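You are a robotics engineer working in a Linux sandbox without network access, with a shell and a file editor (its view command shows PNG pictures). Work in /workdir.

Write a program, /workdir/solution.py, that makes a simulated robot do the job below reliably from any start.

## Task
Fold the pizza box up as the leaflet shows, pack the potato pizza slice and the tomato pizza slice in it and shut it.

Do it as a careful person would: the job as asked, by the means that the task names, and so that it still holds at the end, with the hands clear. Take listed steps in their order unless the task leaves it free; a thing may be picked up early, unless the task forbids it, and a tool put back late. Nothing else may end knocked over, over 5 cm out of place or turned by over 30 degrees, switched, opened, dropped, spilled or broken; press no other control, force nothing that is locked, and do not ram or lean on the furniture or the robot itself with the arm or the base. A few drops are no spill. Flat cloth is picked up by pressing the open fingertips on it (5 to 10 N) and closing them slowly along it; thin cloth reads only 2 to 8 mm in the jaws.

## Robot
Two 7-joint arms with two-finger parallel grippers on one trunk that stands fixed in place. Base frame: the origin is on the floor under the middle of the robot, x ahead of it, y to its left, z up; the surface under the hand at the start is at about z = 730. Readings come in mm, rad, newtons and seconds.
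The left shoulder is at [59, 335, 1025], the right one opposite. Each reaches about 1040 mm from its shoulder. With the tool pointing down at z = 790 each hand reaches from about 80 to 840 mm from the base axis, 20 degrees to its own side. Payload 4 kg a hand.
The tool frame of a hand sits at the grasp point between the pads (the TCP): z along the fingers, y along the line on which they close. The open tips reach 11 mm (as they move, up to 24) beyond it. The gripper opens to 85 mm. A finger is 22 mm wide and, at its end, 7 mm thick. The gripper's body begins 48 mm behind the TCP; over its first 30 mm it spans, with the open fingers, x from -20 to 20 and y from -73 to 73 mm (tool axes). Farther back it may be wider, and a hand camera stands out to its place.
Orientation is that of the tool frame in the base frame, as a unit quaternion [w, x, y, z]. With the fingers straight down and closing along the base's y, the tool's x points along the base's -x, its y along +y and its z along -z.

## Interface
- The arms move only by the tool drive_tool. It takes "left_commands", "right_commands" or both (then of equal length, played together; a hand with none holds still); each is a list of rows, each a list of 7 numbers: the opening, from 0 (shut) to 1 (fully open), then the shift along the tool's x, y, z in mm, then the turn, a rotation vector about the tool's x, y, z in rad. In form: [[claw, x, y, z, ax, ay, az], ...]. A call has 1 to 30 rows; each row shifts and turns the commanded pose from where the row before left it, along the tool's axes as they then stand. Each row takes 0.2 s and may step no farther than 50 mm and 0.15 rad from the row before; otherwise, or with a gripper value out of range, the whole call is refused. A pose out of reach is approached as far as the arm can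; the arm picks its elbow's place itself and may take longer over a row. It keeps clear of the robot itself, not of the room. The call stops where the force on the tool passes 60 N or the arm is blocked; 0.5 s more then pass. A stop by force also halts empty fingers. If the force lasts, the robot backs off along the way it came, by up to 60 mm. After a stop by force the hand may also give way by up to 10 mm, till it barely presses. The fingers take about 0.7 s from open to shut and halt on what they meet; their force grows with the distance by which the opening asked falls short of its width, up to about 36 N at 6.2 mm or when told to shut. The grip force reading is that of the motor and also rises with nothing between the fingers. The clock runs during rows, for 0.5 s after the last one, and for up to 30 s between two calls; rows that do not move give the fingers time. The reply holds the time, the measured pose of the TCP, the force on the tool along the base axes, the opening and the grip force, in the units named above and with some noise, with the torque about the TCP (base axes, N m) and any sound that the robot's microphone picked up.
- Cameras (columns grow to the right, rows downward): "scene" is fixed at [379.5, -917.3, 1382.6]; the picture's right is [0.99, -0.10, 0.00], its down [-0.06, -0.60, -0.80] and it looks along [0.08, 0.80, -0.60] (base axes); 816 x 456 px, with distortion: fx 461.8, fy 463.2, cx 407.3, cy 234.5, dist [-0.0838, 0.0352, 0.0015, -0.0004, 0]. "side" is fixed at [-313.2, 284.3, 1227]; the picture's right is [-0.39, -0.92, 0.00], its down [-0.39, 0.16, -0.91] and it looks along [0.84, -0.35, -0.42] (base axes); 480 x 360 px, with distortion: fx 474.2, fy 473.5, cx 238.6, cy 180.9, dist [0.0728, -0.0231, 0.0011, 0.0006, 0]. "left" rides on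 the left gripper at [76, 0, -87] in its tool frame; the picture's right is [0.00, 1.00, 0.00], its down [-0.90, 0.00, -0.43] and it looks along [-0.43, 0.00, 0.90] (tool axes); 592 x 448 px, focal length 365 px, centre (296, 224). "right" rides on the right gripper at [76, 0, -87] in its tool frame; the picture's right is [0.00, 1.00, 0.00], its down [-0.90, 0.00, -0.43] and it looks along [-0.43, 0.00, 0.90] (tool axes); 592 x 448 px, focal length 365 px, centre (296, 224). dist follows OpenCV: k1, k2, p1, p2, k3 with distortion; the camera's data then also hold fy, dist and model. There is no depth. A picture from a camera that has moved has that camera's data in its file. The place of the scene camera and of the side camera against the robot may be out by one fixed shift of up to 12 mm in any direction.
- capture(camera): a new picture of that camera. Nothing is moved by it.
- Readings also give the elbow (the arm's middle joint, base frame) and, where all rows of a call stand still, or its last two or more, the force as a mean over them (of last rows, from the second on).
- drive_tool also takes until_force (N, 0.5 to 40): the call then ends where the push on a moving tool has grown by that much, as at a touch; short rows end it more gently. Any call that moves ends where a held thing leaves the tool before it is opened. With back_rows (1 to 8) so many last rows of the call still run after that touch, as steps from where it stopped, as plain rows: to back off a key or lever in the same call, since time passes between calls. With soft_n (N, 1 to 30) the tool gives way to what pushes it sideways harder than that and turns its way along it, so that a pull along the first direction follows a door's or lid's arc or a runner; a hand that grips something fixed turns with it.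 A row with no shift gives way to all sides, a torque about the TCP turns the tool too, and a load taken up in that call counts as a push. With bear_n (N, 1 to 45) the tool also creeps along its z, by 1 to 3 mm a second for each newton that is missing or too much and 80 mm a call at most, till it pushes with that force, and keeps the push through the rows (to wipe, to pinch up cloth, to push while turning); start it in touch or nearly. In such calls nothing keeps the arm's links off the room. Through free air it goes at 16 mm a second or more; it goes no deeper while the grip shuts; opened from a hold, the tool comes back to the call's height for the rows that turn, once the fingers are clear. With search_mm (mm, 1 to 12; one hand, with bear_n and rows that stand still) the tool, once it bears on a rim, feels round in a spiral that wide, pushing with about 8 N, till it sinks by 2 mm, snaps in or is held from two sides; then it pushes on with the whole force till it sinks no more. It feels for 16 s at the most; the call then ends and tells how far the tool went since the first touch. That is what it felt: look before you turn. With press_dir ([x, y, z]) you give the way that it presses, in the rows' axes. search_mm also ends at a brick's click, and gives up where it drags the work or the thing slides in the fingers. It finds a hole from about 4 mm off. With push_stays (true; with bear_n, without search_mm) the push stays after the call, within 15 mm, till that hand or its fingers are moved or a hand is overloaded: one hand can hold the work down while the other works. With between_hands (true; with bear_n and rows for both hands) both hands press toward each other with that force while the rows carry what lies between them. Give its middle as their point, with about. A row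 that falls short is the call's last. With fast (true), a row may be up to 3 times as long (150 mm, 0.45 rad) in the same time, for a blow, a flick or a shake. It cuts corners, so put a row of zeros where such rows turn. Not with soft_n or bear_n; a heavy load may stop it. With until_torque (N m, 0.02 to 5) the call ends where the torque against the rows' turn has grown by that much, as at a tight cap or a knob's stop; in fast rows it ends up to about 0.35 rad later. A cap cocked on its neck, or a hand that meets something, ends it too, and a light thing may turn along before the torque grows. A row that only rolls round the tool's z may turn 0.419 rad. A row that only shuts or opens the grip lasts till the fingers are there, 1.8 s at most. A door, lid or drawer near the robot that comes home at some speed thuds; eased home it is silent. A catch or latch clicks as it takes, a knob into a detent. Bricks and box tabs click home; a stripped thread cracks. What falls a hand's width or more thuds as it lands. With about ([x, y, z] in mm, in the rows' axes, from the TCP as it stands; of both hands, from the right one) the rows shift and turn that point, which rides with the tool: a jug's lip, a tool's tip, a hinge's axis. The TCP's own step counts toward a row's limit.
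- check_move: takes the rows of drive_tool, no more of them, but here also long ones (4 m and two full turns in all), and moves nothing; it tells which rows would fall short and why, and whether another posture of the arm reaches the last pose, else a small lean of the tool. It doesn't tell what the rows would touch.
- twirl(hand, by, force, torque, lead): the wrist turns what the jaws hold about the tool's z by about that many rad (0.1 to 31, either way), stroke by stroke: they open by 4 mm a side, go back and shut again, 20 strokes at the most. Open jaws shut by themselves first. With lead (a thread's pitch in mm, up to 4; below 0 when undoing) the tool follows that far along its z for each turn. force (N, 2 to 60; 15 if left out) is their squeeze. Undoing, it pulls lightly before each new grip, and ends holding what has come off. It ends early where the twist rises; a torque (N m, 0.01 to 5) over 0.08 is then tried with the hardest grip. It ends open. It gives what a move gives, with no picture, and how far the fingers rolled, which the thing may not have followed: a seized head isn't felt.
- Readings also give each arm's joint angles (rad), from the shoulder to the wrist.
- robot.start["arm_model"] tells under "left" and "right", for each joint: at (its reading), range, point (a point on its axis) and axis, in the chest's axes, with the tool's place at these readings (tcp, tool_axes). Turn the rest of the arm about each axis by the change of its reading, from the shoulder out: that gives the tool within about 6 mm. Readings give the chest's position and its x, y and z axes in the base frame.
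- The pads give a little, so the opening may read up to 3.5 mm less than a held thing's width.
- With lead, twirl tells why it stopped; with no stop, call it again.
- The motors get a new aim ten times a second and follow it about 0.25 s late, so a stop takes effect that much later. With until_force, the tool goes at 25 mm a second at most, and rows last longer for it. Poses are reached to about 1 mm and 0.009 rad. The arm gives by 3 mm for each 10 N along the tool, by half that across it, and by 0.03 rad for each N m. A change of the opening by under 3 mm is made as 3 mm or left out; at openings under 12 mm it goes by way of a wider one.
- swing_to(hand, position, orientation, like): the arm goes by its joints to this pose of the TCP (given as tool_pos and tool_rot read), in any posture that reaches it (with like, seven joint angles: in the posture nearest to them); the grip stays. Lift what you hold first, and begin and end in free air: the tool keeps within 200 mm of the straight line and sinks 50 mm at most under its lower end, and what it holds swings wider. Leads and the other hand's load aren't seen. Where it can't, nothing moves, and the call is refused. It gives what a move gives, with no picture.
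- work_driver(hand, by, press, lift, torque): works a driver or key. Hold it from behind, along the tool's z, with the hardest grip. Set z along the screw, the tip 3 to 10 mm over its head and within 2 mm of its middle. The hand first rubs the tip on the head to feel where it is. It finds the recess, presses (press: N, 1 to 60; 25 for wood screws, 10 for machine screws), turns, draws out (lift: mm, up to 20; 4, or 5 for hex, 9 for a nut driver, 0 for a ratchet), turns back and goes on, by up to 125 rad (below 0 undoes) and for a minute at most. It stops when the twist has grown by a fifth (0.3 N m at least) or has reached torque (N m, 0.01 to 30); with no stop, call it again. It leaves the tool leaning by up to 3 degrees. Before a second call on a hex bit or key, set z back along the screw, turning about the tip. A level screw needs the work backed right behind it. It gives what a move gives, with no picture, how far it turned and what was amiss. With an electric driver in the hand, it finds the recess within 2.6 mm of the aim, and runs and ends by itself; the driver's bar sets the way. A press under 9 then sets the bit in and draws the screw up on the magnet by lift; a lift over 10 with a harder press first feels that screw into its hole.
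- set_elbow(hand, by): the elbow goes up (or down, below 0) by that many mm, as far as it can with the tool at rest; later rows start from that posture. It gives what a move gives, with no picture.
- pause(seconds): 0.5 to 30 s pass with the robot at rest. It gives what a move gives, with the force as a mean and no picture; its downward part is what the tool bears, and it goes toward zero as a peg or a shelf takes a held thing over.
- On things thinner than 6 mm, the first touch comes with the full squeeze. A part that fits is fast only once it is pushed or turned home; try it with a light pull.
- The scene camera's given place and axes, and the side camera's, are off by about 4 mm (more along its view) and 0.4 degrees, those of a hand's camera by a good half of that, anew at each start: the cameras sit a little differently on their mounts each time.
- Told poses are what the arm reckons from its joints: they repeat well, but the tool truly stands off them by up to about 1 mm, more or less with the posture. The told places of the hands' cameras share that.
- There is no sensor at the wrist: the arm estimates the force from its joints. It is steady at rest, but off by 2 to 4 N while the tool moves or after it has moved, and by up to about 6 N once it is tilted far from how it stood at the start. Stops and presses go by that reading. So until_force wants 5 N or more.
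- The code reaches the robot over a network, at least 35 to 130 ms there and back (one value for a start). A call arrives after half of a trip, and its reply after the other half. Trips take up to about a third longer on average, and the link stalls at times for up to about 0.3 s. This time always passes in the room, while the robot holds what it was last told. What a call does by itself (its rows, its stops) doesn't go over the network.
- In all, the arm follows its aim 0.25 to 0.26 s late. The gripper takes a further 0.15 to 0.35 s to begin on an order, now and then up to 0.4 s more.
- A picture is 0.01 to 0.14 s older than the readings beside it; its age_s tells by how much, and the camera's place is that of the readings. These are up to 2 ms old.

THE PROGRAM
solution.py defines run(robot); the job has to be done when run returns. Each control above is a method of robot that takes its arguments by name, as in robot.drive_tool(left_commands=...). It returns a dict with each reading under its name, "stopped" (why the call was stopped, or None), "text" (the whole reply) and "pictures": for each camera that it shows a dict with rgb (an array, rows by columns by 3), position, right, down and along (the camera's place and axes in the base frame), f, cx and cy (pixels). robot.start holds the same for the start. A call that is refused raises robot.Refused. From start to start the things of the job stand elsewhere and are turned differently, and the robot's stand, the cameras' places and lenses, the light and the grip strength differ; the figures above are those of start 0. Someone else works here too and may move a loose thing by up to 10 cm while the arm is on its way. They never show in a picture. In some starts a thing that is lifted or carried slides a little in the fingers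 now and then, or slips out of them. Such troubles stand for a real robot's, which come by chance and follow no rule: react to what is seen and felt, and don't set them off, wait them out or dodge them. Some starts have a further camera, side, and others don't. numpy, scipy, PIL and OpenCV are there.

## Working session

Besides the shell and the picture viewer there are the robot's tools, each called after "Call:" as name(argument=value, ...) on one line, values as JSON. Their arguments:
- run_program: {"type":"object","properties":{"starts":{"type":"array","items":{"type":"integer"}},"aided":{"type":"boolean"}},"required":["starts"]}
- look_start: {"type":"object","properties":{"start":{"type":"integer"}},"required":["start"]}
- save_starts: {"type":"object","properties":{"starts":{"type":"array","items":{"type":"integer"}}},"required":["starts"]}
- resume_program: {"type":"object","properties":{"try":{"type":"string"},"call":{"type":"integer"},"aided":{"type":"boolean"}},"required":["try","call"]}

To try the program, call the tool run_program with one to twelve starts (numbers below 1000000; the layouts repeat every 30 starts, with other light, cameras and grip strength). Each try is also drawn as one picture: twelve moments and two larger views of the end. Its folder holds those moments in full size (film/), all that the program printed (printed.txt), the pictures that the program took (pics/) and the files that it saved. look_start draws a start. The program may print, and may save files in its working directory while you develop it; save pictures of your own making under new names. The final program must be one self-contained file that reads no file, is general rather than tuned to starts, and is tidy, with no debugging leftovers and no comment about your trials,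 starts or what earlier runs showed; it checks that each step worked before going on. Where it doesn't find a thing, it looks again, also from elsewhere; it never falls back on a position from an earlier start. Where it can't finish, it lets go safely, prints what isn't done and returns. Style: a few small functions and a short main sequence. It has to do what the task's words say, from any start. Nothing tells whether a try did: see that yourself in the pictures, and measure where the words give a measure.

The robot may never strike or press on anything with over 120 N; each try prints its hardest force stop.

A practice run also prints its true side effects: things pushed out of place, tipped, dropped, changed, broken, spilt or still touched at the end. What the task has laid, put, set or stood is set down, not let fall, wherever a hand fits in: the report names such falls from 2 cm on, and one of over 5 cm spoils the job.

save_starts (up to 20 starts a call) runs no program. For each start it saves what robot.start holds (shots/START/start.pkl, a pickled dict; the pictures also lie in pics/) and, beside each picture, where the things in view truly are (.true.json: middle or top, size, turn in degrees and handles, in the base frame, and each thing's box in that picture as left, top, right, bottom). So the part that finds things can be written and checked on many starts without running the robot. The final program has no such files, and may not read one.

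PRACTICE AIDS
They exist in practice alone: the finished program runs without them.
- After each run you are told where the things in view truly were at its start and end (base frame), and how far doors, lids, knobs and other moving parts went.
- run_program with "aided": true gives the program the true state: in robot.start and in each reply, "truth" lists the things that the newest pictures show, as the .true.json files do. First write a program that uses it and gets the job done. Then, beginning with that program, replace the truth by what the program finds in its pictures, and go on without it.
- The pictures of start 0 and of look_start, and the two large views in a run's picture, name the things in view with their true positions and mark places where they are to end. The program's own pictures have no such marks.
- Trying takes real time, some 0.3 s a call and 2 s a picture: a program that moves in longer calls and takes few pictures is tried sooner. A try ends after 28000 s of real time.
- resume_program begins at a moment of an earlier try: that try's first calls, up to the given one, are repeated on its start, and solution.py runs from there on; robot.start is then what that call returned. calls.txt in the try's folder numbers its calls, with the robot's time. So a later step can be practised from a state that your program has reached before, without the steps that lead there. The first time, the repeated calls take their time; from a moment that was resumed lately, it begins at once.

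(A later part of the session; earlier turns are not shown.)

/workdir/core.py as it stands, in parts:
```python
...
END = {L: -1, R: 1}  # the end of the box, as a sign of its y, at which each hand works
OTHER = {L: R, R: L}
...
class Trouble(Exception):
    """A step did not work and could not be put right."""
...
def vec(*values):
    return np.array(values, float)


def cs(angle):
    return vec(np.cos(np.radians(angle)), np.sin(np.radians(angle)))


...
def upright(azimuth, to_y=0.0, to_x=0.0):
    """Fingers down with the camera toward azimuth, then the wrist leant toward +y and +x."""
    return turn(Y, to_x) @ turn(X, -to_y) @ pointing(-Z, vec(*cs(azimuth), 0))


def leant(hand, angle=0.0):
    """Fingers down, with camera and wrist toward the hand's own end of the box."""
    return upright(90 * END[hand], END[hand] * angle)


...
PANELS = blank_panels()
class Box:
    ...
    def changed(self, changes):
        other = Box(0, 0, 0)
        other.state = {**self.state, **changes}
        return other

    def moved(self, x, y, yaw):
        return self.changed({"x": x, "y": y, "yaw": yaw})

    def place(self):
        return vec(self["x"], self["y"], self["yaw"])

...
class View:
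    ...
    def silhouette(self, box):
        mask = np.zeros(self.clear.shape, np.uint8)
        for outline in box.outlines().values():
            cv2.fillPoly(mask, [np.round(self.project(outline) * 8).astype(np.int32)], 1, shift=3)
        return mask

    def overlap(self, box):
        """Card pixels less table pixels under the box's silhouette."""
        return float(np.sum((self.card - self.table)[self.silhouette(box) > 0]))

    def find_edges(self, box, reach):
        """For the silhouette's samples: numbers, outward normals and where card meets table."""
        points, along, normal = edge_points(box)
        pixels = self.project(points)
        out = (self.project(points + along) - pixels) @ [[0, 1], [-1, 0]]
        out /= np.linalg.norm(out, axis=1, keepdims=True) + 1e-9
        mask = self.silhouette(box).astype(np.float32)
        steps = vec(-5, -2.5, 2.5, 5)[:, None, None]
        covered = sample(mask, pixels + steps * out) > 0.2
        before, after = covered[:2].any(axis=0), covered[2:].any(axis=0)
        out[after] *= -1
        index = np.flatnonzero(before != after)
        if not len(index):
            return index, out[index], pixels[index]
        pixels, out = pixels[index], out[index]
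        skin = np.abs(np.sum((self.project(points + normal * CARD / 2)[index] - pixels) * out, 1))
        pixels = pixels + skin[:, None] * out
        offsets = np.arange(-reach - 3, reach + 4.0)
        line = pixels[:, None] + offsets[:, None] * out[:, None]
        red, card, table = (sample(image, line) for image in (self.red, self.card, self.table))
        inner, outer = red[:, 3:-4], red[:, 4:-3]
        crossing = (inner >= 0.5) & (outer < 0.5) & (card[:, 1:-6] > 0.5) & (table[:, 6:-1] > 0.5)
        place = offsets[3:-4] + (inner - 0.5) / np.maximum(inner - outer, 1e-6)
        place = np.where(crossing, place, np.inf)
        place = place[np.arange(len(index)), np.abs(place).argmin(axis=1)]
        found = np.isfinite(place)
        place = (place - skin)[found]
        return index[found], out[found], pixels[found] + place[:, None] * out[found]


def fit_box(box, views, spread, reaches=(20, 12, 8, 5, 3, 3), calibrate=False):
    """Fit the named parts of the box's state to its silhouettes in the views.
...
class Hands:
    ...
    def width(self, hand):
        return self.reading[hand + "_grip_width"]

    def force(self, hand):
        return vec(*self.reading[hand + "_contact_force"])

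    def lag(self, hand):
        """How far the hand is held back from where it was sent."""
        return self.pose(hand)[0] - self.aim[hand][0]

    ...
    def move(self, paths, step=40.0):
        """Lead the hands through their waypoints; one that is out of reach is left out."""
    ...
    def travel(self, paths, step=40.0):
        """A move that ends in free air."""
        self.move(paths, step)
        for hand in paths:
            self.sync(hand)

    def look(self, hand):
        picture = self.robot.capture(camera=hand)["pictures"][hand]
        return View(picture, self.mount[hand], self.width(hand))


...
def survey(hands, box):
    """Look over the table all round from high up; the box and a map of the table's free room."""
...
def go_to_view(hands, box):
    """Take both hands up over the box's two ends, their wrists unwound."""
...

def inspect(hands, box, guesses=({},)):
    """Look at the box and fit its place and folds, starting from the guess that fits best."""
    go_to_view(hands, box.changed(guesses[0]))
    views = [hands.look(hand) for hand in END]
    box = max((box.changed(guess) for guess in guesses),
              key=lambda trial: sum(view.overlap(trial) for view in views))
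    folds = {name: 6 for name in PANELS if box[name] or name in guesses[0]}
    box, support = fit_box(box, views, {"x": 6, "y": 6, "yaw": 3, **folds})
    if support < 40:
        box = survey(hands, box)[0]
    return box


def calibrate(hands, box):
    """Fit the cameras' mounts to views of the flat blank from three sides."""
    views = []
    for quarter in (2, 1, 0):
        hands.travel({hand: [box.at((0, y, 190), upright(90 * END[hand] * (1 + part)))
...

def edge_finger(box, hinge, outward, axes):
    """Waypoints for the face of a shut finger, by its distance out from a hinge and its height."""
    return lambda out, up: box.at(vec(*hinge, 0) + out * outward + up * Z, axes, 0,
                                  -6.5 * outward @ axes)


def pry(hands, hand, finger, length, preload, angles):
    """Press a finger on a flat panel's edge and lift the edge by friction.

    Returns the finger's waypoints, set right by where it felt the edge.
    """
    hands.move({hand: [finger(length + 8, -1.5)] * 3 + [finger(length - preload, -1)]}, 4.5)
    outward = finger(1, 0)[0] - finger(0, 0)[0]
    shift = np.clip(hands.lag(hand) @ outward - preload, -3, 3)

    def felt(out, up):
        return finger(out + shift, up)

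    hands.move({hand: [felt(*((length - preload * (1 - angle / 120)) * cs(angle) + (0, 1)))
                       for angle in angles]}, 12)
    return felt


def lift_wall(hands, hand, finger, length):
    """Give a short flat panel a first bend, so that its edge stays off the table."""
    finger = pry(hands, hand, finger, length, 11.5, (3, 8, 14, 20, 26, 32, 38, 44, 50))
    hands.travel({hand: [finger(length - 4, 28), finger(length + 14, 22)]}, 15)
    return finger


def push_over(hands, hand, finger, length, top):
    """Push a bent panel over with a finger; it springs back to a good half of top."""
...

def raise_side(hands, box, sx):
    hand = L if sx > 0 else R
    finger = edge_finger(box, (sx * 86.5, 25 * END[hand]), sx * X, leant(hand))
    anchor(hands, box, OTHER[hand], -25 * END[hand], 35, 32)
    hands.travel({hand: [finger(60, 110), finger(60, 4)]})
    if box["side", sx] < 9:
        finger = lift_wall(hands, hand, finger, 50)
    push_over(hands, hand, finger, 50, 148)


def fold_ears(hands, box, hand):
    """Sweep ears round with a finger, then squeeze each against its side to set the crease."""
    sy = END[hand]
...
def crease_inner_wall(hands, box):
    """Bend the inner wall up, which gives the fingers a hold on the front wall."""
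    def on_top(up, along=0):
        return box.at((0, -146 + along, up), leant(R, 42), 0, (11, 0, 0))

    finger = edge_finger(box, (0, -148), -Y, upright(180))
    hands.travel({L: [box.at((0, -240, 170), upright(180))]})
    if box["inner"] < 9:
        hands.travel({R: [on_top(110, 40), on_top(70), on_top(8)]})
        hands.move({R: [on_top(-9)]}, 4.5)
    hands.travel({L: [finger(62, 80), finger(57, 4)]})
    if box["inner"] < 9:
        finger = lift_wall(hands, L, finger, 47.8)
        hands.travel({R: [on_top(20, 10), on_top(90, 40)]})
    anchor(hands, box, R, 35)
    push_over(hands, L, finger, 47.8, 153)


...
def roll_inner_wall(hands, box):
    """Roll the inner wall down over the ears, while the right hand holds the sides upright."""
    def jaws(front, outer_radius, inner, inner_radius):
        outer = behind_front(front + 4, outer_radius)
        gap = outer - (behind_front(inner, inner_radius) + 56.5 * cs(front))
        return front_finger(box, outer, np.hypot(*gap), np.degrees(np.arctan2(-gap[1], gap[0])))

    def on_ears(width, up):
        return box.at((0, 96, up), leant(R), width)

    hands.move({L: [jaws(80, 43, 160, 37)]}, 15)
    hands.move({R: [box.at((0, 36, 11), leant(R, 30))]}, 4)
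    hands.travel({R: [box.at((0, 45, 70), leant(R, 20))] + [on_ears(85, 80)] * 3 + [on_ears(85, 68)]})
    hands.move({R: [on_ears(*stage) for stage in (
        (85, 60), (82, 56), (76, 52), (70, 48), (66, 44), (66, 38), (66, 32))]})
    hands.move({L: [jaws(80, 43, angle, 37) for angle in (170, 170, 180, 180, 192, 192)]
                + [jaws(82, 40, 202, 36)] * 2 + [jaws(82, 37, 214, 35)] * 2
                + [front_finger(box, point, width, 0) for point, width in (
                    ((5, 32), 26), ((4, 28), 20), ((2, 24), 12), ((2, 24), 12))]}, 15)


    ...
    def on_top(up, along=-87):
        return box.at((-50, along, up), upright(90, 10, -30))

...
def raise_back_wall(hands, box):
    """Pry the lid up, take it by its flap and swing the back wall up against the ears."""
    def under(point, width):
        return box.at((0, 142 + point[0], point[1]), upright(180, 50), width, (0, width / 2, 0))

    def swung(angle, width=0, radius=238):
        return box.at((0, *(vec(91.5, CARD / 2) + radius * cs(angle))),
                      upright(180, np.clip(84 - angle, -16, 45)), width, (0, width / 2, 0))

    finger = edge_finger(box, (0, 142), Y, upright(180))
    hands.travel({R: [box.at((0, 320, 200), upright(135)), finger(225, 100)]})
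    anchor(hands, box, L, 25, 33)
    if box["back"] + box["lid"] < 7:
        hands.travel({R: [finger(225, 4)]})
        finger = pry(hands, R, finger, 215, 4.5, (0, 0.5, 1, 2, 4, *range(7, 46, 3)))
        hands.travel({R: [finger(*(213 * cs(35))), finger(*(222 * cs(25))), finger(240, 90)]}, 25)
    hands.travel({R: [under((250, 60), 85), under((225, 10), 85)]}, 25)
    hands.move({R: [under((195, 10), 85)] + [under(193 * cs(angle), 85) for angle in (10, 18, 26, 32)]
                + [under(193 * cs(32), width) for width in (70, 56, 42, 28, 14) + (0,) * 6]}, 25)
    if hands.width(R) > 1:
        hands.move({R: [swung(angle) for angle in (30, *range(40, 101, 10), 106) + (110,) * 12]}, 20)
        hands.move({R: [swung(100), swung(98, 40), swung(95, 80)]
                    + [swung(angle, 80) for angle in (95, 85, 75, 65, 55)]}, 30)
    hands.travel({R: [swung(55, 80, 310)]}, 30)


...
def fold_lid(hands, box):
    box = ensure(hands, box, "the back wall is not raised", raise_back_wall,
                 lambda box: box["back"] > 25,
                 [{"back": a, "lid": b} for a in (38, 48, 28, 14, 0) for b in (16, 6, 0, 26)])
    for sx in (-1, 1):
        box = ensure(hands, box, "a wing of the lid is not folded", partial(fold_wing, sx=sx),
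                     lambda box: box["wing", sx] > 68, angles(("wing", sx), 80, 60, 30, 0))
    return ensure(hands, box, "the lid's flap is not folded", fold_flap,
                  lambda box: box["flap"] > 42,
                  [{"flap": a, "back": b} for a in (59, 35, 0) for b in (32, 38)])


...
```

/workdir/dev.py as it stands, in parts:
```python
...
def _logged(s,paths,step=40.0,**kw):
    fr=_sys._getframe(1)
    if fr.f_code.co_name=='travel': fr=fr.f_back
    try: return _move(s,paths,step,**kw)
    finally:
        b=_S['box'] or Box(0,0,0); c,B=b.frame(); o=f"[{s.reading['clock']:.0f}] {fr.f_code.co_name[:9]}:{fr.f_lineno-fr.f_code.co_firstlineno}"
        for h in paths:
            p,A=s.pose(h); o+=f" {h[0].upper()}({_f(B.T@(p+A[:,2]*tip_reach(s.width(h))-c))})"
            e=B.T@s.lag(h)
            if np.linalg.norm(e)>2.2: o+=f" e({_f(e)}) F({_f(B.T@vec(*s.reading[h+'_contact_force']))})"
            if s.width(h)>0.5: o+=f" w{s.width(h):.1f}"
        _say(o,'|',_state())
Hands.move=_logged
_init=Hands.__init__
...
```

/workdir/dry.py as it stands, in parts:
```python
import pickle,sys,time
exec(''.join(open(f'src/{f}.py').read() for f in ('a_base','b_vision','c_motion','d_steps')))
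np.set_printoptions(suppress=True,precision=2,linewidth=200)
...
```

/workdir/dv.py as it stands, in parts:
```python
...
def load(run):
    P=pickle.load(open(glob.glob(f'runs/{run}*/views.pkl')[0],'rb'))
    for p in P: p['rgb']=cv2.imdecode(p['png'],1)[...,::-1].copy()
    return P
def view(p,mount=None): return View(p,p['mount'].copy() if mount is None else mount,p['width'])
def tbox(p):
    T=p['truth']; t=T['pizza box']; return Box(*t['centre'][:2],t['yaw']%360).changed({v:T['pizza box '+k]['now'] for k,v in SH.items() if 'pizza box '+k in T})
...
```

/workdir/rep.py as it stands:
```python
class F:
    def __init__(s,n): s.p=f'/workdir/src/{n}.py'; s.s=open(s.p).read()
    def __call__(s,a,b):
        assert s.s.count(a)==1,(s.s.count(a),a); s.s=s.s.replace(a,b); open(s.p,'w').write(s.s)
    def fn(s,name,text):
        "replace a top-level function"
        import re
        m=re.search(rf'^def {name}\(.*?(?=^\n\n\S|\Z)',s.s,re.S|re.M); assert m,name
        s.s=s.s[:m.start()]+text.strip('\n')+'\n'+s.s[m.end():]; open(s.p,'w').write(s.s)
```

```bash
cd /workdir; ./lg 046 | grep -E '^X|==|Err|line|!'
```

```text
X left pre11 free: u60.7 z3.5 F1.0,1.0 P1.0 T-1.0 a0.3 edge u50.5 h0.3
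X left pre11 load: u48.6 z0.1 F18.7,8.7 P18.7 T-8.7 a0.1 edge u49.5 h0.1
X left pre11 6: u46.7 z2.3 F13.3,-0.7 P13.3 T1.2 a2.3 edge u47.5 h2.0
X left pre11 10: u46.2 z5.0 F12.9,-1.5 P12.7 T2.7 a5.3 edge u47.3 h4.6
X left pre11 14: u45.7 z7.2 F12.7,-2.4 P12.2 T4.2 a8.1 edge u47.0 h7.0
X left pre11 18: u45.1 z9.8 F12.9,-3.8 P12.0 T6.2 a10.9 edge u46.6 h9.5
X left pre11 22: u44.5 z11.5 F14.2,-4.2 P12.9 T7.3 a13.2 edge u45.2 h11.4
X left pre11 26: u43.7 z13.8 F14.1,-4.5 P12.3 T8.2 a15.8 edge u44.6 h13.6
X left pre11 30: u42.8 z16.2 F15.3,-3.3 P13.4 T8.0 a18.6 edge u43.9 h15.9
X left pre11 34: u41.4 z19.5 F15.7,-2.4 P13.6 T8.2 a22.5 edge u42.7 h19.1
X left pre11 38: u39.8 z22.3 F16.4,-1.2 P14.2 T8.3 a26.2 edge u40.4 h22.1
X left pre11 42: u38.3 z24.6 F17.9,0.8 P16.0 T8.0 a29.0 edge u39.3 h24.2
X left pre11 46: u36.7 z26.9 F17.7,1.8 P15.9 T7.9 a32.2 edge u37.8 h26.6
X left pre11 rest: u62.8 z22.3 F0.1,0.4 P0.1 T-0.4 a10.4 edge u44.7 h9.0
== inspect call 23 pic 2 real 88 at 474,-38,169 sup 152 err 0,2,0 :: s+=9/10
X right pre11 free: u61.1 z4.3 F0.4,-0.5 P0.4 T0.5 a0.1 edge u52.2 h0.1
X right pre11 load: u50.1 z0.2 F17.2,0.1 P17.2 T-0.1 a0.1 edge u50.4 h0.1
X right pre11 6: u49.5 z6.0 F16.0,-1.7 P15.7 T3.4 a6.1 edge u50.1 h5.3
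X right pre11 10: u49.2 z8.1 F16.0,-1.9 P15.5 T4.4 a9.2 edge u49.8 h8.0
X right pre11 14: u48.3 z11.0 F16.9,-2.3 P16.0 T5.8 a12.3 edge u49.3 h10.7
X right pre11 18: u47.9 z13.6 F17.2,-2.8 P15.8 T7.3 a15.5 edge u48.6 h13.4
X right pre11 22: u47.0 z16.2 F17.1,-1.0 P15.9 T6.4 a18.7 edge u47.8 h16.0
X right pre11 26: u45.5 z19.8 F17.2,0.3 P16.0 T6.4 a22.7 edge u46.5 h19.3
X right pre11 30: u44.1 z22.7 F16.3,1.1 P15.1 T6.3 a26.6 edge u44.1 h22.4
X right pre11 34: u43.1 z25.3 F15.1,0.7 P13.5 T6.9 a29.8 edge u42.8 h24.8
X right pre11 38: u41.3 z28.0 F14.8,1.5 P13.2 T7.0 a33.6 edge u41.1 h27.7
X right pre11 42: u39.2 z31.1 F14.6,2.8 P13.3 T6.8 a37.9 edge u38.9 h30.7
X right pre11 46: u37.4 z33.5 F13.7,3.5 P12.6 T6.4 a41.2 edge u37.0 h32.9
X right pre11 rest: u63.1 z21.8 F-0.2,-1.8 P-0.7 T1.7 a16.3 edge u47.4 h14.0
== inspect call 48 pic 4 real 191 at 474,-40,167 sup 129 err 0,2,-0 :: s+=10/10 s-=18/16
```

```bash
cd /workdir; ./lg 044_start12 150 | sed -n '/inspect call 184/,$p' | grep -vE 'go_to_vie|anchor:[56]' | head -60; grep -n 'def ' steps1.py | head -40; ls runs | sed -n 20,40p | tr '\n' ' '
```

```text
== inspect call 184 pic 44 real 958 at 395,-261,179 sup 117 err 1,0,-0 :: front=91/14 top=80/1 inner=100/88 s+=73/73 e++=86/87 e+-=86/86 s-=73/73 e-+=
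[362] slide:9 L(1,-26,10) R(-45,200,6) | 1,0,-0
[363] slide:10 L(1,-24,6) e(1,1,7) F(3,-4,11) R(-45,200,3) e(0,-0,8) F(4,-2,19) | 1,0,-0
[364] slide:12 L(10,-33,6) e(-4,3,7) F(-3,-1,11) R(-40,193,3) e(-7,4,8) F(-3,8,15) | 6,-5,1
[366] slide:13 L(15,-36,94) R(-32,189,90) | 10,-8,1
== inspect call 191 pic 46 real 981 at 386,-253,180 sup 118 err 1,-0,0 :: front=92/14 top=80/1 inner=100/88 s+=73/72 e++=86/87 e+-=86/86 s-=73/73 e-+=
[371] raise_bac:10 R(1,374,98) | 1,-0,0
[375] anchor:9 L(-1,27,8) e(-0,2,16) F(5,-9,24) | -0,1,-1
[376] raise_bac:13 R(-0,373,4) | -0,2,-1
[378] pry:5 R(-1,363,1) e(-1,4,2) F(-0,8,4) | -0,2,0
[383] pry:12 R(-1,306,147) e(-1,2,1) F(-3,6,4) | -0,2,-1 lid=42 flap=5
[384] raise_bac:15 R(0,389,90) | -0,2,-1 lid=10 flap=1
[387] raise_bac:16 R(-0,339,41) w84.8 | -1,2,-1
[391] raise_bac:17 R(0,305,102) w3.2 | -2,3,0 back=6 lid=24 flap=9
[400] raise_bac:20 R(-0,13,224) e(0,3,-1) F(-4,8,-11) w2.8 | -3,3,0 e-+=116 e++=116 back=99 lid=15 flap=-7
[403] raise_bac:21 R(1,194,216) w80.5 | -3,4,0 s+=71 e-+=87 e++=87 back=44 flap=0
[405] raise_bac:23 R(1,234,275) w80.5 | -3,4,0
== inspect call 208 pic 48 real 1116 at 388,-255,180 sup 161 err -0,0,0 :: front=92/14 top=80/1 inner=100/88 back=44/43 lid=14/15 s+=72/71 e++=86/87 e
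[419] fold_wing:11 R(-127,217,180) w80.8 | -0,0,0
[423] anchor:9 L(-1,0,8) e(-1,0,9) F(2,-4,18) | -0,0,0
[426] fold_wing:13 R(-113,199,151) w2.8 | -0,0,0
[434] fold_wing:15 R(-56,186,161) e(-0,2,2) F(-3,1,1) w3.5 | -0,1,0 inner=86 back=47 lid=10 w-=144 flap=-22
[438] fold_wing:16 R(-82,174,168) w30.0 | -0,2,0 back=42 lid=13 w-=82 flap=-9
[439] fold_wing:17 R(-84,192,276) w30.0 | -0,2,0
== inspect call 221 pic 50 real 1223 at 388,-256,180 sup 144 err -0,0,0 :: front=93/12 top=80/1 inner=100/85 back=44/42 lid=9/13 flap=0/-9 s+=72/71 e+
[454] fold_wing:11 R(128,229,173) w80.0 | -0,0,0
[458] anchor:9 L(-0,2,8) e(-0,2,10) F(3,-5,17) | -0,0,0
[460] fold_wing:13 R(113,208,145) w2.8 | -0,1,0
[469] fold_wing:15 R(56,195,156) w3.5 | -1,1,0 lid=10 w+=144 flap=-26
[472] fold_wing:16 R(82,183,164) w30.0 | -1,1,0 w+=82 flap=-12
[474] fold_wing:17 R(84,210,271) w30.0 | -1,1,0 inner=84
== inspect call 234 pic 52 real 1332 at 389,-257,180 sup 161 err 0,0,0 :: front=94/12 top=80/1 inner=100/84 back=46/43 lid=5/11 flap=0/-12 s+=72/71 w+
[483] fold_flap:7 R(-1,285,235) w70.5 | 0,0,0
[487] anchor:9 L(-1,0,8) e(-1,0,11) F(2,-6,17) | 0,0,0
[489] fold_flap:9 R(1,243,184) w2.8 | 0,1,0 back=40 lid=13 flap=-2
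[495] fold_flap:10 R(1,280,114) w3.2 | 0,2,0 back=19 flap=107
[498] fold_flap:12 R(1,250,169) w40.0 | 0,2,0 back=30 lid=15 flap=57
[499] fold_flap:13 R(1,230,252) w40.0 | 0,2,0
== inspect call 245 pic 54 real 1407 at 389,-258,180 sup 189 err 0,-0,0 :: front=94/12 top=80/1 inner=100/84 back=32/30 lid=13/15 flap=59/57 s+=72/71 
END s-=72 s+=71 e--=87 e+-=86 e-+=87 e++=87 front=12 top=1 inner=84 back=30 lid=15 w-=82 w+=82 flap=57
2:def lean(h,deg,ly=0): return ori(90*OWN[h],-OWN[h]*deg,ly)
3:def ready(b):
6:def side(b,sx,y=30):
8:    def Q(u,z,w=70,ln=5):
22:def hold(b,h,y=30):
25:def ear(b,h,sx,shut=16):
37:def curl(b):
38:    def K(a,w,l): return b.W((0,-91.5-a[0],a[1]),V(l),w,(0,-w/2,0))
57:def roll(b):
58:    def K(a,w,l): return b.W((0,-91.5-a[0],a[1]),V(l),w,(0,-w/2,0))
59:    def K2(a,c):
79:def lidframe(bw,ld):
81:def lid_up(b):
106:def wing(b,sx,bw,ld,ln=22,top=146):
108:    def G(t,w,up=0,r=31):
116:def flap(b,bw,ld,top=110):
117:    def G(bw,ld,t,w,r=14):
123:def pack(b,name,x,grip=46.5):
137:def shut(b):
139:    def pt(bw,ld,s,off=-1.3):
141:    def FR(p,l,w=0): return b.W((0,*p),ori(180,-l),w,(0,-w/2-6.5*(w==0),0))
142:    def VV(f,r):
151:    def fl(ph,t,r):
022_start8 023_start8 024_start8 025_start8 026_start8 027_start8 028_start8 029_start8 030_start8 031_start8 032_start8 033_start8 034_start8 035_start8 036_start8 037_start8 038_start8 039_start8 040_start12 040_start14 040_start16 
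```

```bash
cd /workdir; sed -n '37,78p;123,136p' steps1.py; ./lg 027_start8 150 | tail -32; ./lg 028_start8 150 | head -40
```

```text
def curl(b):
    def K(a,w,l): return b.W((0,-91.5-a[0],a[1]),V(l),w,(0,-w/2,0))
    T=lambda z,dy=0: b.W((0,-146+dy,z),lean(R_,42),0,(11,0,0))
    F=lambda a: b.W((0,-91.5-a[0],a[1]),V(0),0,(0,6.5,0))
    b.both({R_:[T(110,40),T(90),T(8)],L:[b.W((0,-220,120),ori(225)),F((112,80)),F((112,4))]})
    b.both({R_:[T(2),T(-13)],L:[F((110,-1))]*5+[F((96,-0.5))]},4.5,tag='load')
    b.go(L,[F(A(56.5,1)+39.5*cs(a)) for a in (2,5,10,15,20,26,32,38,44,50)],10,tag='a50')
    C=lambda a,r,dz,l,w=25: K(A(56.5,dz)+r*cs(a),w,l)
    b.go(L,[F((100,28)),F((118,22))],15,tag='back')
    a,p=hold(b,R_,35)
    b.go(R_,[T(20,10),T(90,40)]+a); b.go(R_,p,5)
    G=lambda a,r,dz: F(A(56.5,dz)+r*cs(a))
    b.go(L,[F((116,1)),F((105,1))]+[G(a,43,-5) for a in (16,24,32,42,55)],15,tag='c55')
    b.go(L,[G(a,38,-2) for a in (70,85,100,115,130,142,153,153,153)],15,tag='c150')
    b.go(L,[G(a,42,0) for a in (130,100,75)]+[K((95,35),60,35)],25,tag='back')
    b.go(L,[K((80,20),60,40),K((66,6),60,40)],25,tag='under')
    b.go(L,[K(54*cs(6),60,40)],5,tag='load')
    b.go(L,[K(54*cs(a),60,40) for a in (12,18,25,32,40)],15,tag='f40')
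    b.go(L,[K(54*cs(a),62,40) for a in (50,60,68)],15,tag='f65')
    b.go(L,[K(56*cs(a),65,40) for a in (50,35)]+[K((68,25),70,40),K((56,12),70,40)],15,tag='back')
def roll(b):
    def K(a,w,l): return b.W((0,-91.5-a[0],a[1]),V(l),w,(0,-w/2,0))
    def K2(a,c):
        d=A(a)-A(c); return K(a,np.hypot(*d),np.degrees(np.arctan2(-d[1],d[0])))
    out=lambda a,r=43: A(0,1.3)+r*cs(a)+1.3*cs(a-90)
    inn=lambda a,d,r: A(0,1.3)+56.5*cs(a)+r*cs(d)+1.3*cs(d-90)
    if not b.resumed or b.last['clock']<130:
        b.setbox()
        b.go(L,[K(out(20),70,42),K(out(32),70,46),K(out(45),68,50)],15,tag='seat')
        b.go(L,[K(out(55),66,52),K(out(68),65,53),K(out(82),65,53)],15,tag='f80')
        b.go(L,[K(out(84),42,53)]*3,15,tag='w42')
    b.go(L,[K2(out(84),inn(80,160,37))],15,tag='d160')
    G=lambda w,z,y=96: b.W((0,y,z),lean(R_,0),w)
    b.go(R_,[b.W((0,36,10),lean(R_,30))],3,tag='free')
    b.go(R_,[b.W((0,45,70),lean(R_,20)),G(85,80),G(85,80),G(85,66)]); b.snap('right','r0')
    b.go(R_,[G(85,58),G(82,54),G(76,50),G(70,46),G(66,42),G(66,36),G(66,30)],tag='ears')
    b.go(L,[K2(out(84),inn(80,170,37)),K2(out(84),inn(80,180,37))],15,tag='d180')
    b.go(L,[K2(out(84),inn(80,192,37))],15,tag='d190'); b.snap('left','l1')
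    b.go(L,[K2(out(85,40),inn(82,202,36)),K2(out(85,37),inn(82,214,35))],15,tag='d214'); b.snap('left','l2')
    b.go(L,[K((5,32),26,0),K((4,28),20,0)],15,tag='d3'); b.snap('left','l3')
    b.go(L,[K((2,24),12,0)]*3,15,tag='d4'); b.snap('left','l4')
    b.go(L,[K((-3,24),0,0)]*4,15,tag='shut'); b.snap('left','l5')
def pack(b,name,x,grip=46.5):
    t=b.T[name]; c=A(t['centre']); R=rot(Z,t['yaw']+90)@ori(0)
    if R[:,0]@b.cmd[L][1][:,0]<0: R=rot(Z,180)@R
    G=lambda z,w: (A(c[0],c[1],730+z+ext(w)),R,w/85)
    if b.last['left_grip_width']>60:
        b.go(L,[G(110,72),G(19,72)]); b.go(L,[G(19,grip)]*4)
    else: b.go(L,[G(60,grip)]*3)
    say(b.last['left_gripper_force'])
    Rb=ori(-90)
    if (b.B@Rb)[:,0]@R[:,0]<0: Rb=ori(90)
    P=lambda z,w: b.W((x,0,z),Rb,w)
    b.go(L,[G(110,grip),P(110,grip),P(30,grip)],tag='carry'); b.snap('left','c%d'%x)
    b.go(L,[P(9.5,grip)],8,tag='down')
    b.go(L,[P(9.5,58)]*3+[P(110,58),P(110,72)],tag='up'); b.snap('left','d%d'%x); say(b.T[name])
resumed from /workdir/runs/017_start8/state.pkl
[109.2]  R t(-0,-154,17) e(-0,0,2) F(2,0,2) w0.0 L t(-0,-210,4) e(-0,0,0) F(-0,-1,-1) w0.0 |0,0,1 y177 RFE=87 LFE=84 RS=71 LS=71 RBE=87 LBE=85
[111.7] load R t(-1,-154,10) e(-1,0,15) F(6,5,24) w0.0 L t(1,-202,0) e(1,-8,1) F(1,-12,4) w0.0 |0,0,1 y177 LFE=88 RFE=89
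[114.3] a50 L t(0,-189,33) e(0,-9,1) F(2,-14,5) w0.0 |0,0,1 y177 WT=5 IW=37
[116.4] back L t(0,-217,22) e(1,-1,-0) F(-1,1,0) w0.0 |0,0,1 y177 WT=-1 IW=14
[118.9]  R t(-0,35,11) e(0,1,1) F(2,-0,1) w0.0 |1,1,2 y177 LFE=84 RFE=87
[120.3]  R t(0,36,8) e(0,-1,16) F(8,1,31) w0.0 |-0,1,1 y177
[122.4] c55 L t(-1,-184,31) e(-1,-5,1) F(1,-6,4) w0.0 |-0,2,1 y177 IW=48 WT=12
[124.8] c150 L t(-1,-122,16) e(-1,-2,0) F(-2,-3,3) w0.0 |-0,2,1 y177 IW=148 WT=10
[127.1] back L t(0,-163,52) e(0,-1,-0) F(-1,-2,-1) w60.8 |-0,2,1 y177 IW=76 WT=1
[128.2] under L t(-0,-135,26) e(-0,-0,0) F(-2,-3,-1) w60.8 |-0,2,1 y177
[129.3] load L t(-1,-125,25) e(-1,-2,-0) F(-3,-7,1) w61.2 |-0,2,1 y177
[130.9] f40 L t(-1,-115,53) e(-1,-4,-1) F(-1,-8,-2) w61.6 |-0,2,1 y177 IW=79 WT=3 FW=29
[132.1] f65 L t(-1,-92,72) e(-1,-4,2) F(-1,-10,5) w61.6 |-0,2,1 y177 IW=84 FW=61
[134.0] back L t(0,-121,34) e(0,-0,-0) F(-1,-4,-0) w70.6 |-0,2,1 y177 IW=76 WT=1 FW=27
[135.8] seat L t(-0,-102,57) e(-0,-2,-0) F(-1,-4,-3) w67.5 |0,0,1 y177 FW=44
[137.5] f80 L t(-1,-81,70) e(-0,-2,0) F(-2,-8,-2) w65.1 |0,0,1 y177 FW=78
[138.7] w42 L t(-0,-87,60) e(-0,-2,-1) F(-1,-6,-2) w42.9 |0,0,1 y177 FW=80 LFE=86
[140.8] d178 L t(-0,-76,58) e(-0,3,6) F(-0,-3,8) w37.8 |0,0,1 y177 IW=75 FW=91 RFE=103 LFE=102 RS=73 LS=73
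[141.8] d190 L t(-0,-73,59) e(-0,6,11) F(2,1,14) w36.3 |0,0,1 y177 IW=77 FW=94 RFE=108 LFE=107 RS=74 LS=74
[143.3] d214 L t(-1,-70,60) e(-0,12,22) F(6,6,30) w28.5 da3 |0,0,1 y177 IW=79 WT=3 RFE=110 LFE=109 RS=76 LS=76
[144.9] d3 L t(-1,-73,59) e(-1,12,31) F(9,4,46) w20.7 |-1,-0,1 y177 WT=5 LFE=111 RFE=111 RS=77 LS=77
[146.1] d4 L t(-1,-77,59) e(-1,10,35) F(11,-0,53) w11.3 |-1,-0,1 y177 WT=7
[147.6] shut L t(-2,-81,59) e(-2,7,35) F(11,-4,53) w0.0 |-1,-0,1 y177 WT=11 IW=76 LFE=112 RFE=113 RS=78 LS=78
ANG LS=78 RS=78 LFE=112 RFE=113 LBE=85 RBE=87 FW=94 WT=12 IW=76 BW=0 LID=-0 LW=0 RW=0
resumed from /workdir/runs/027_start8/state.pkl
[139.6] d160 L t(0,-83,58) e(0,-1,1) F(-0,-6,-1) w40.2 |0,0,1 y177 WT=1 IW=74 FW=83 RFE=90 LFE=90 RBE=87 LBE=85 RS=71 LS=72
[141.6] free R t(1,37,12) e(1,1,2) F(1,-0,2) w0.0 |-1,2,1 y177 IW=76 FW=81 RFE=88 LFE=87
[143.6]  R t(-0,96,68) e(-0,0,2) F(-0,1,2) w84.6 |-1,2,1 y177 IW=77
[145.6] ears R t(-1,97,36) e(-1,1,6) F(1,-0,10) w68.2 |-1,3,2 y177 IW=80 FW=78 RFE=89 LFE=89 RS=92 LS=92
[147.5] d180 L t(-1,-82,51) e(-0,-1,-0) F(-1,-3,1) w36.7 |-0,3,1 y177 WT=3 IW=98
[148.6] d190 L t(-0,-82,47) e(-0,-1,0) F(0,-3,1) w31.2 |-0,3,1 y177 WT=4 IW=110 FW=80 RBE=88
[150.0] d214 L t(-1,-82,42) e(-1,1,3) F(1,-1,7) w26.1 |-0,3,1 y177 IW=125 FW=84
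[152.0] d3 L t(-1,-81,31) e(-1,4,3) F(-0,4,6) w20.3 |-0,3,1 y177 WT=9 IW=140 FW=90
[153.9] d4 L t(-1,-82,30) e(-1,5,6) F(1,4,10) w16.4 |-0,3,1 y177 WT=20 IW=138 LFE=90 RFE=90
[155.4] shut L t(-1,-83,30) e(-1,5,6) F(1,4,11) w14.4 |-0,3,1 y177 WT=28 IW=135
ANG LS=92 RS=92 LFE=90 RFE=90 LBE=85 RBE=88 FW=91 WT=29 IW=134 BW=0 LID=-0 LW=0 RW=0
```

```bash
cd /workdir; cat dv.py; python3 - <<'E'
import pickle
s=pickle.load(open('shots/0/start.pkl','rb'))
for h in ('left','right'): print([j['range'] for j in s['arm_model'][h]['joints']] if 'joints' in s['arm_model'][h] else s['arm_model'][h])
E
```

```text
import pickle,glob,sys
from core import *
np.set_printoptions(suppress=True,precision=1,linewidth=200)
SH={'left side':('side',-1),'right side':('side',1),'left front ear':('ear',-1,-1),'right front ear':('ear',1,-1),'left back ear':('ear',-1,1),'right back ear':('ear',1,1),'front wall':'front','wall top':'top','inner wall':'inner','back wall':'back','lid':'lid','left lid wing':('wing',-1),'right lid wing':('wing',1),'lid flap':'flap'}
def load(run):
    P=pickle.load(open(glob.glob(f'runs/{run}*/views.pkl')[0],'rb'))
    for p in P: p['rgb']=cv2.imdecode(p['png'],1)[...,::-1].copy()
    return P
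def view(p,mount=None): return View(p,p['mount'].copy() if mount is None else mount,p['width'])
def tbox(p):
    T=p['truth']; t=T['pizza box']; return Box(*t['centre'][:2],t['yaw']%360).changed({v:T['pizza box '+k]['now'] for k,v in SH.items() if 'pizza box '+k in T})
def draw(p,box=None,reach=3,v=None):
    v=v or view(p); im=p['rgb'][...,::-1].copy()
    if box is not None:
        for o in box.outlines().values(): cv2.polylines(im,[np.round(v.project(o)*8).astype(np.int32)],True,(255,0,0),1,cv2.LINE_AA,3)
        for q in v.find_edges(box,reach)[2]: cv2.circle(im,tuple(np.round(q).astype(int).tolist()),2,(0,0,255),-1)
    return im
def sheet(ims,cols,scale=1,name='v/m.png'):
    h=max(i.shape[0] for i in ims); w=max(i.shape[1] for i in ims); W=np.zeros((h*((len(ims)+cols-1)//cols),w*cols,3),np.uint8)
    for k,i in enumerate(ims): W[k//cols*h:k//cols*h+i.shape[0],k%cols*w:k%cols*w+i.shape[1]]=i if i.ndim==3 else i[...,None]
    cv2.imwrite(name,cv2.resize(W,None,fx=scale,fy=scale,interpolation=cv2.INTER_AREA))
if __name__=='__main__':
    P=load(sys.argv[1]); ims=[]
    for a in sys.argv[3:]:
        p=P[int(a)]; im=draw(p,tbox(p) if 'pizza box' in p['truth'] else None); cv2.putText(im,a,(4,20),0,.7,(0,255,255),2); ims.append(im)
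    c=int(sys.argv[2]); sheet(ims,c,min(1,1500/592/c))
{'at': [-0.10961, 0.47735, -0.65293, 1.38806, 0.28955, 1.37113, 2.5953], 'range': [[-3.05433, 3.05433], [-2.19911, 2.19911], [-3.05433, 3.05433], [0.03491, 2.53073], [-3.05433, 3.05433], [-2.04204, 2.04204], [-3.05433, 3.05433]], 'point': [[60.0, 330.0, -128.4], [59.4, 335.3, 0.0], [154.8, 352.3, 186.9], [248.0, 357.4, 375.5], [419.8, 246.0, 336.1], [508.5, 191.9, 315.2], [508.6, 191.8, 147.8]], 'axis': [[0.0, 0.0, -1.0], [-0.1094, 0.994, 0.0], [0.4567, 0.0503, 0.8882], [0.4495, 0.8486, -0.2791], [0.838, -0.5088, -0.1974], [0.5191, 0.8547, 0.0007], [0.0011, 0.0002, -1.0]], 'slides': [False, False, False, False, False, False, False], 'tcp': [508.7, 191.8, 5.7], 'tool_axes': [[-1.0, -0.0005, -0.0011], [-0.0005, 1.0, 0.0002], [0.0011, 0.0002, -1.0]]}
{'at': [-0.40457, 0.56304, -1.08472, 1.45648, 0.50021, 1.41738, 2.45289], 'range': [[-3.05433, 3.05433], [-2.19911, 2.19911], [-3.05433, 3.05433], [0.03491, 2.53073], [-3.05433, 3.05433], [-2.04204, 2.04204], [-3.05433, 3.05433]], 'point': [[60.0, -330.0, -128.4], [57.9, -334.9, 0.0], [158.6, -385.0, 177.9], [258.6, -424.6, 358.8], [414.4, -288.9, 330.3], [495.0, -222.1, 314.3], [495.3, -222.1, 146.8]], 'axis': [[0.0, 0.0, 1.0], [0.3936, 0.9193, 0.0], [-0.4907, 0.2101, -0.8456], [-0.5035, 0.7237, 0.472], [-0.7625, -0.6291, 0.1512], [-0.6367, 0.7711, -0.0023], [-0.0027, 0.0008, 1.0]], 'slides': [False, False, False, False, False, False, False], 'tcp': [495.7, -222.2, 4.8], 'tool_axes': [[-1.0, -0.0015, -0.0027], [-0.0015, 1.0, -0.0008], [0.0027, -0.0008, -1.0]]}
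```

```bash
cd /workdir; cat > t1.py <<'E'
from dv import *
import time
def rim(v,box):
    m=v.silhouette(box); grow=lambda n:cv2.dilate(m,np.ones((n,n))); shrink=lambda n:cv2.erode(m,np.ones((n,n)))
    i=(shrink(7)>shrink(15))&v.clear; o=(grow(15)>grow(7))&v.clear
    return vec(v.table[i].sum(),i.sum(),v.card[o].sum(),o.sum())
for run in sys.argv[1:]:
    P=load(run)
    for k in range(len(P)-1):
        if P[k]['hand']=='left' and P[k]['by'].startswith(('<listcomp>','inspect')) and abs(P[k]['tool'][0][2]-906)<15:
            V=[view(P[k]),view(P[k+1])]; t=tbox(P[k+1])
            o=[]
            for b in (t,fit_box(t,V,{'x':6,'y':6,'yaw':3})[0],t.moved(*(t.place()+(0,6,0))),t.moved(*(t.place()+(0,20,0))),t.moved(*(t.place()+(8,0,0))),t.changed({'front':90 if t['front']<45 else 10})):
                r=sum(rim(v,b) for v in V); o.append(f"{r[0]/r[1]:.2f},{r[2]/r[3]:.2f}")
            print(run,k,*o)
E
python3 t1.py 044_start12 044_start20 042_start14
```

```text
(no output)
```

```bash
cd /workdir; python3 - <<'E'
from dv import *
P=load('044_start12')
print([(k,p['by'],p['hand'][0],round(p['tool'][0][2])) for k,p in enumerate(P)][6:24])
E
sed -i "s/abs(P\[k\]\['tool'\]\[0\]\[2\]-906)<15/abs(P[k]['tool'][0][2]-953)<5/" t1.py; python3 t1.py 044_start12 044_start20
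```

```text
[(6, 'survey', 'l', 1079), (7, 'survey', 'r', 1079), (8, 'inspect', 'l', 954), (9, 'inspect', 'r', 953), (10, 'inspect', 'l', 953), (11, 'inspect', 'r', 954), (12, 'calibrate', 'l', 946), (13, 'calibrate', 'r', 944), (14, 'calibrate', 'l', 941), (15, 'calibrate', 'r', 944), (16, 'calibrate', 'l', 944), (17, 'calibrate', 'r', 944), (18, 'inspect', 'l', 954), (19, 'inspect', 'r', 955), (20, 'inspect', 'l', 952), (21, 'inspect', 'r', 955), (22, 'inspect', 'l', 951), (23, 'inspect', 'r', 954)]
044_start12 8 0.00,0.00 0.00,0.00 0.13,0.03 0.17,0.10 0.16,0.36 0.00,0.18
044_start12 10 0.00,0.00 0.00,0.00 0.11,0.03 0.18,0.10 0.18,0.36 0.00,0.18
044_start12 18 0.00,0.00 0.00,0.00 0.10,0.01 0.25,0.09 0.21,0.26 0.00,0.18
044_start12 20 0.00,0.00 0.00,0.00 0.12,0.01 0.27,0.08 0.20,0.30 0.00,0.19
044_start12 22 0.00,0.00 0.00,0.00 0.13,0.00 0.28,0.07 0.28,0.33 0.01,0.20
044_start12 24 0.00,0.00 0.00,0.00 0.12,0.01 0.32,0.07 0.33,0.34 0.00,0.19
044_start12 26 0.00,0.00 0.00,0.00 0.13,0.01 0.33,0.07 0.33,0.33 0.00,0.14
044_start12 28 0.00,0.00 0.00,0.00 0.14,0.01 0.35,0.07 0.32,0.31 0.00,0.14
044_start12 30 0.00,0.00 0.00,0.00 0.02,0.02 0.34,0.07 0.34,0.32 0.00,0.14
044_start12 32 0.00,0.00 0.00,0.00 0.03,0.06 0.32,0.11 0.31,0.28 0.00,0.16
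044_start12 42 0.00,0.00 0.00,0.00 0.06,0.03 0.34,0.09 0.27,0.23 0.00,0.15
044_start12 44 0.00,0.00 0.00,0.00 0.07,0.03 0.35,0.09 0.30,0.29 0.00,0.14
044_start12 46 0.00,0.04 0.00,0.04 0.03,0.20 0.34,0.23 0.17,0.20 0.00,0.18
044_start12 48 0.00,0.05 0.00,0.05 0.07,0.18 0.32,0.22 0.21,0.22 0.00,0.20
044_start12 50 0.00,0.00 0.00,0.00 0.05,0.14 0.32,0.18 0.22,0.24 0.00,0.15
044_start12 52 0.00,0.00 0.00,0.00 0.09,0.14 0.31,0.19 0.22,0.22 0.00,0.15
044_start20 14 0.00,0.00 0.00,0.00 0.09,0.01 0.30,0.14 0.24,0.37 0.01,0.18
044_start20 16 0.00,0.00 0.00,0.00 0.09,0.02 0.27,0.10 0.23,0.34 0.01,0.18
044_start20 18 0.00,0.00 0.00,0.00 0.10,0.02 0.27,0.10 0.22,0.32 0.01,0.18
044_start20 20 0.00,0.00 0.00,0.00 0.09,0.02 0.27,0.09 0.24,0.36 0.00,0.18
```

```bash
cd /workdir; python3 - <<'E'
from rep import F
v=F('b_vision')
v('''    def find_edges(self, box, reach):''','''    def misfit(self, box):
        """The share of the silhouette's rim that has table inside it or card outside it."""
        mask = self.silhouette(box)
        inside = cv2.erode(mask, np.ones((7, 7))) > cv2.erode(mask, np.ones((15, 15)))
        outside = cv2.dilate(mask, np.ones((15, 15))) > cv2.dilate(mask, np.ones((7, 7)))
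        wrong = self.table[inside].sum() + self.card[outside].sum()
        return (wrong + 1) / (self.clear[inside | outside].sum() + 1)

    def find_edges(self, box, reach):''')
c=F('c2_look')
c.fn('inspect','''
def inspect(hands, box, guesses=({},)):
    """Look at the box and fit its place and folds, starting from the guess that fits best."""
    for attempt in range(2):
        go_to_view(hands, box.changed(guesses[0]))
        views = [hands.look(hand) for hand in END]
        seen = box
        for _ in range(2):
            seen = max((box.moved(*seen.place()).changed(guess) for guess in guesses),
                       key=lambda trial: sum(view.overlap(trial) for view in views))
            folds = {name: 6 for name in PANELS if seen[name] or name in guesses[0]}
            seen = fit_box(seen, views, {"x": 6, "y": 6, "yaw": 3, **folds})[0]
        if np.mean([view.misfit(seen) for view in views]) < (0.06, 0.2)[attempt]:
            return seen
        box = survey(hands, box)[0]
    raise Trouble("the box does not look as it should")
''')
d=F('d_steps')
d.fn('anchor','''
def anchor(hands, box, hand, y, lean=30, force=26, brace=(0, 0, 0)):
    """Hold the floor down with one hand's shut fingers, leant away from the other hand.

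    brace is a shift that sets the arm against the push that is to come.
    """
    def at(up):
        return box.at(vec(0, y, up) + (vec(*brace) if up < 0 else 0), leant(hand, lean))

    hands.travel({hand: [at(90), at(13)]})
    hands.move({hand: [at(0)]}, 5)
    give = hands.lag(hand)[2]
    stiffness = np.clip(hands.force(hand)[2] / max(give, 1), 1.3, 3)
    hands.move({hand: [at(min(give - force / stiffness, -0.1))]}, 3)
''')
d.fn('edge_finger','''
def edge_finger(box, hinge, outward, azimuth):
    """Waypoints for the side of the shut fingers, by its distance out from a hinge and its height."""
    axes = upright(azimuth)
    return lambda out, up: box.at(vec(*hinge, 0) + out * outward + up * Z, axes, 0, -11 * outward @ axes)
''')
d.fn('pry','''
def pry(hands, hand, finger, length, preload, angles):
    """Press the fingers on a flat panel's edge and lift the edge by friction.

    Returns the fingers' waypoints, set right by where they felt the edge.
    """
    hands.move({hand: [finger(length + 8, -1.5)] * 3 + [finger(length - preload, -1.5)]}, 4.5)
    outward = finger(1, 0)[0] - finger(0, 0)[0]
    shift = np.clip(hands.lag(hand) @ outward - 0.9 * preload, -3, 3)

    def felt(out, up):
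        return finger(out + shift, up)

    hands.move({hand: [felt(*((length - preload * min(1, 1.5 - angle / 60)) * cs(angle) + (0, 1)))
                       for angle in angles]}, 12)
    return felt
''')
d("pry(hands, hand, finger, length, 11.5, (3, 8, 14, 20, 26, 32, 38, 44, 50))","pry(hands, hand, finger, length, 11, (3, 8, 14, 20, 26, 32, 38, 44, 50, 54))")
d.fn('raise_side','''
def raise_side(hands, box, sx):
    hand = L if sx > 0 else R
    azimuths = (180,) if hand == L else (180, 270, 0)
    finger = edge_finger(box, (sx * 86.5, 25 * END[hand]), sx * X, azimuths[-1])
    anchor(hands, box, OTHER[hand], -25 * END[hand], 35, 32, 3.5 * sx * X)
    hands.travel({hand: [box.at((sx * 135, 25 * END[hand], 150), upright(azimuth))
                         for azimuth in azimuths] + [finger(60, 80), finger(60, 4)]})
    if box["side", sx] < 9:
        finger = lift_wall(hands, hand, finger, 50)
    push_over(hands, hand, finger, 50, 148)
''')
d('''    finger = edge_finger(box, (0, -148), -Y, upright(180))
    hands.travel({L: [box.at((0, -240, 170), upright(180))]})
''','''    finger = edge_finger(box, (0, -148), -Y, 270)
    hands.travel({L: [finger(90, 170)]})
''')
d("hands.move({R: [on_top(-9)]}, 4.5)","hands.move({R: [on_top(-1), on_top(-11, -3)]}, 4.5)")
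d('''    finger = edge_finger(box, (0, 142), Y, upright(180))
    hands.travel({R: [box.at((0, 320, 200), upright(135)), finger(225, 100)]})''','''    finger = edge_finger(box, (0, 142), Y, 90)
    hands.travel({R: [finger(225, 200)]})''')
d("hands.travel({R: [under((250, 60), 85), under((225, 10), 85)]}, 25)","hands.travel({R: [box.at((0, 380, 130), upright(135, 25), 85), under((250, 60), 85),\n                      under((225, 10), 85)]}, 25)")
d("finger, 215, 4.5,","finger, 215, 5,")
d("hands.move({L: [jaws(80, 43, 160, 37)]}, 15)","hands.move({L: [jaws(80, 43, 160, 37)] + [jaws(80, 43, 176, 37)] * 3}, 15)")
d("for angle in (170, 170, 180, 180, 192, 192)]","for angle in (180, 180, 192, 192)]")
m=F('f_main')
m('''[{"back": a, "lid": b} for a in (38, 48, 28, 14, 0) for b in (16, 6, 0, 26)])''','''[{"back": a, "lid": b, "flap": 0} for a in (42, 28, 14, 0) for b in (16, 6, 0, 26)])''')
s=open('dev.py').read()
s=s.replace('''            if s.width(h)>0.5: o+=f" w{s.width(h):.1f}"
''','''            if s.width(h)>0.5: o+=f" w{s.width(h):.1f}"
            if abs(s.reading[h+'_joint angles'][6])>2.9: o+=f" J7 {s.reading[h+'_joint angles'][6]:.2f}"
''')
open('dev.py','w').write(s)
E
./build
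```

```text
957 core.py
```

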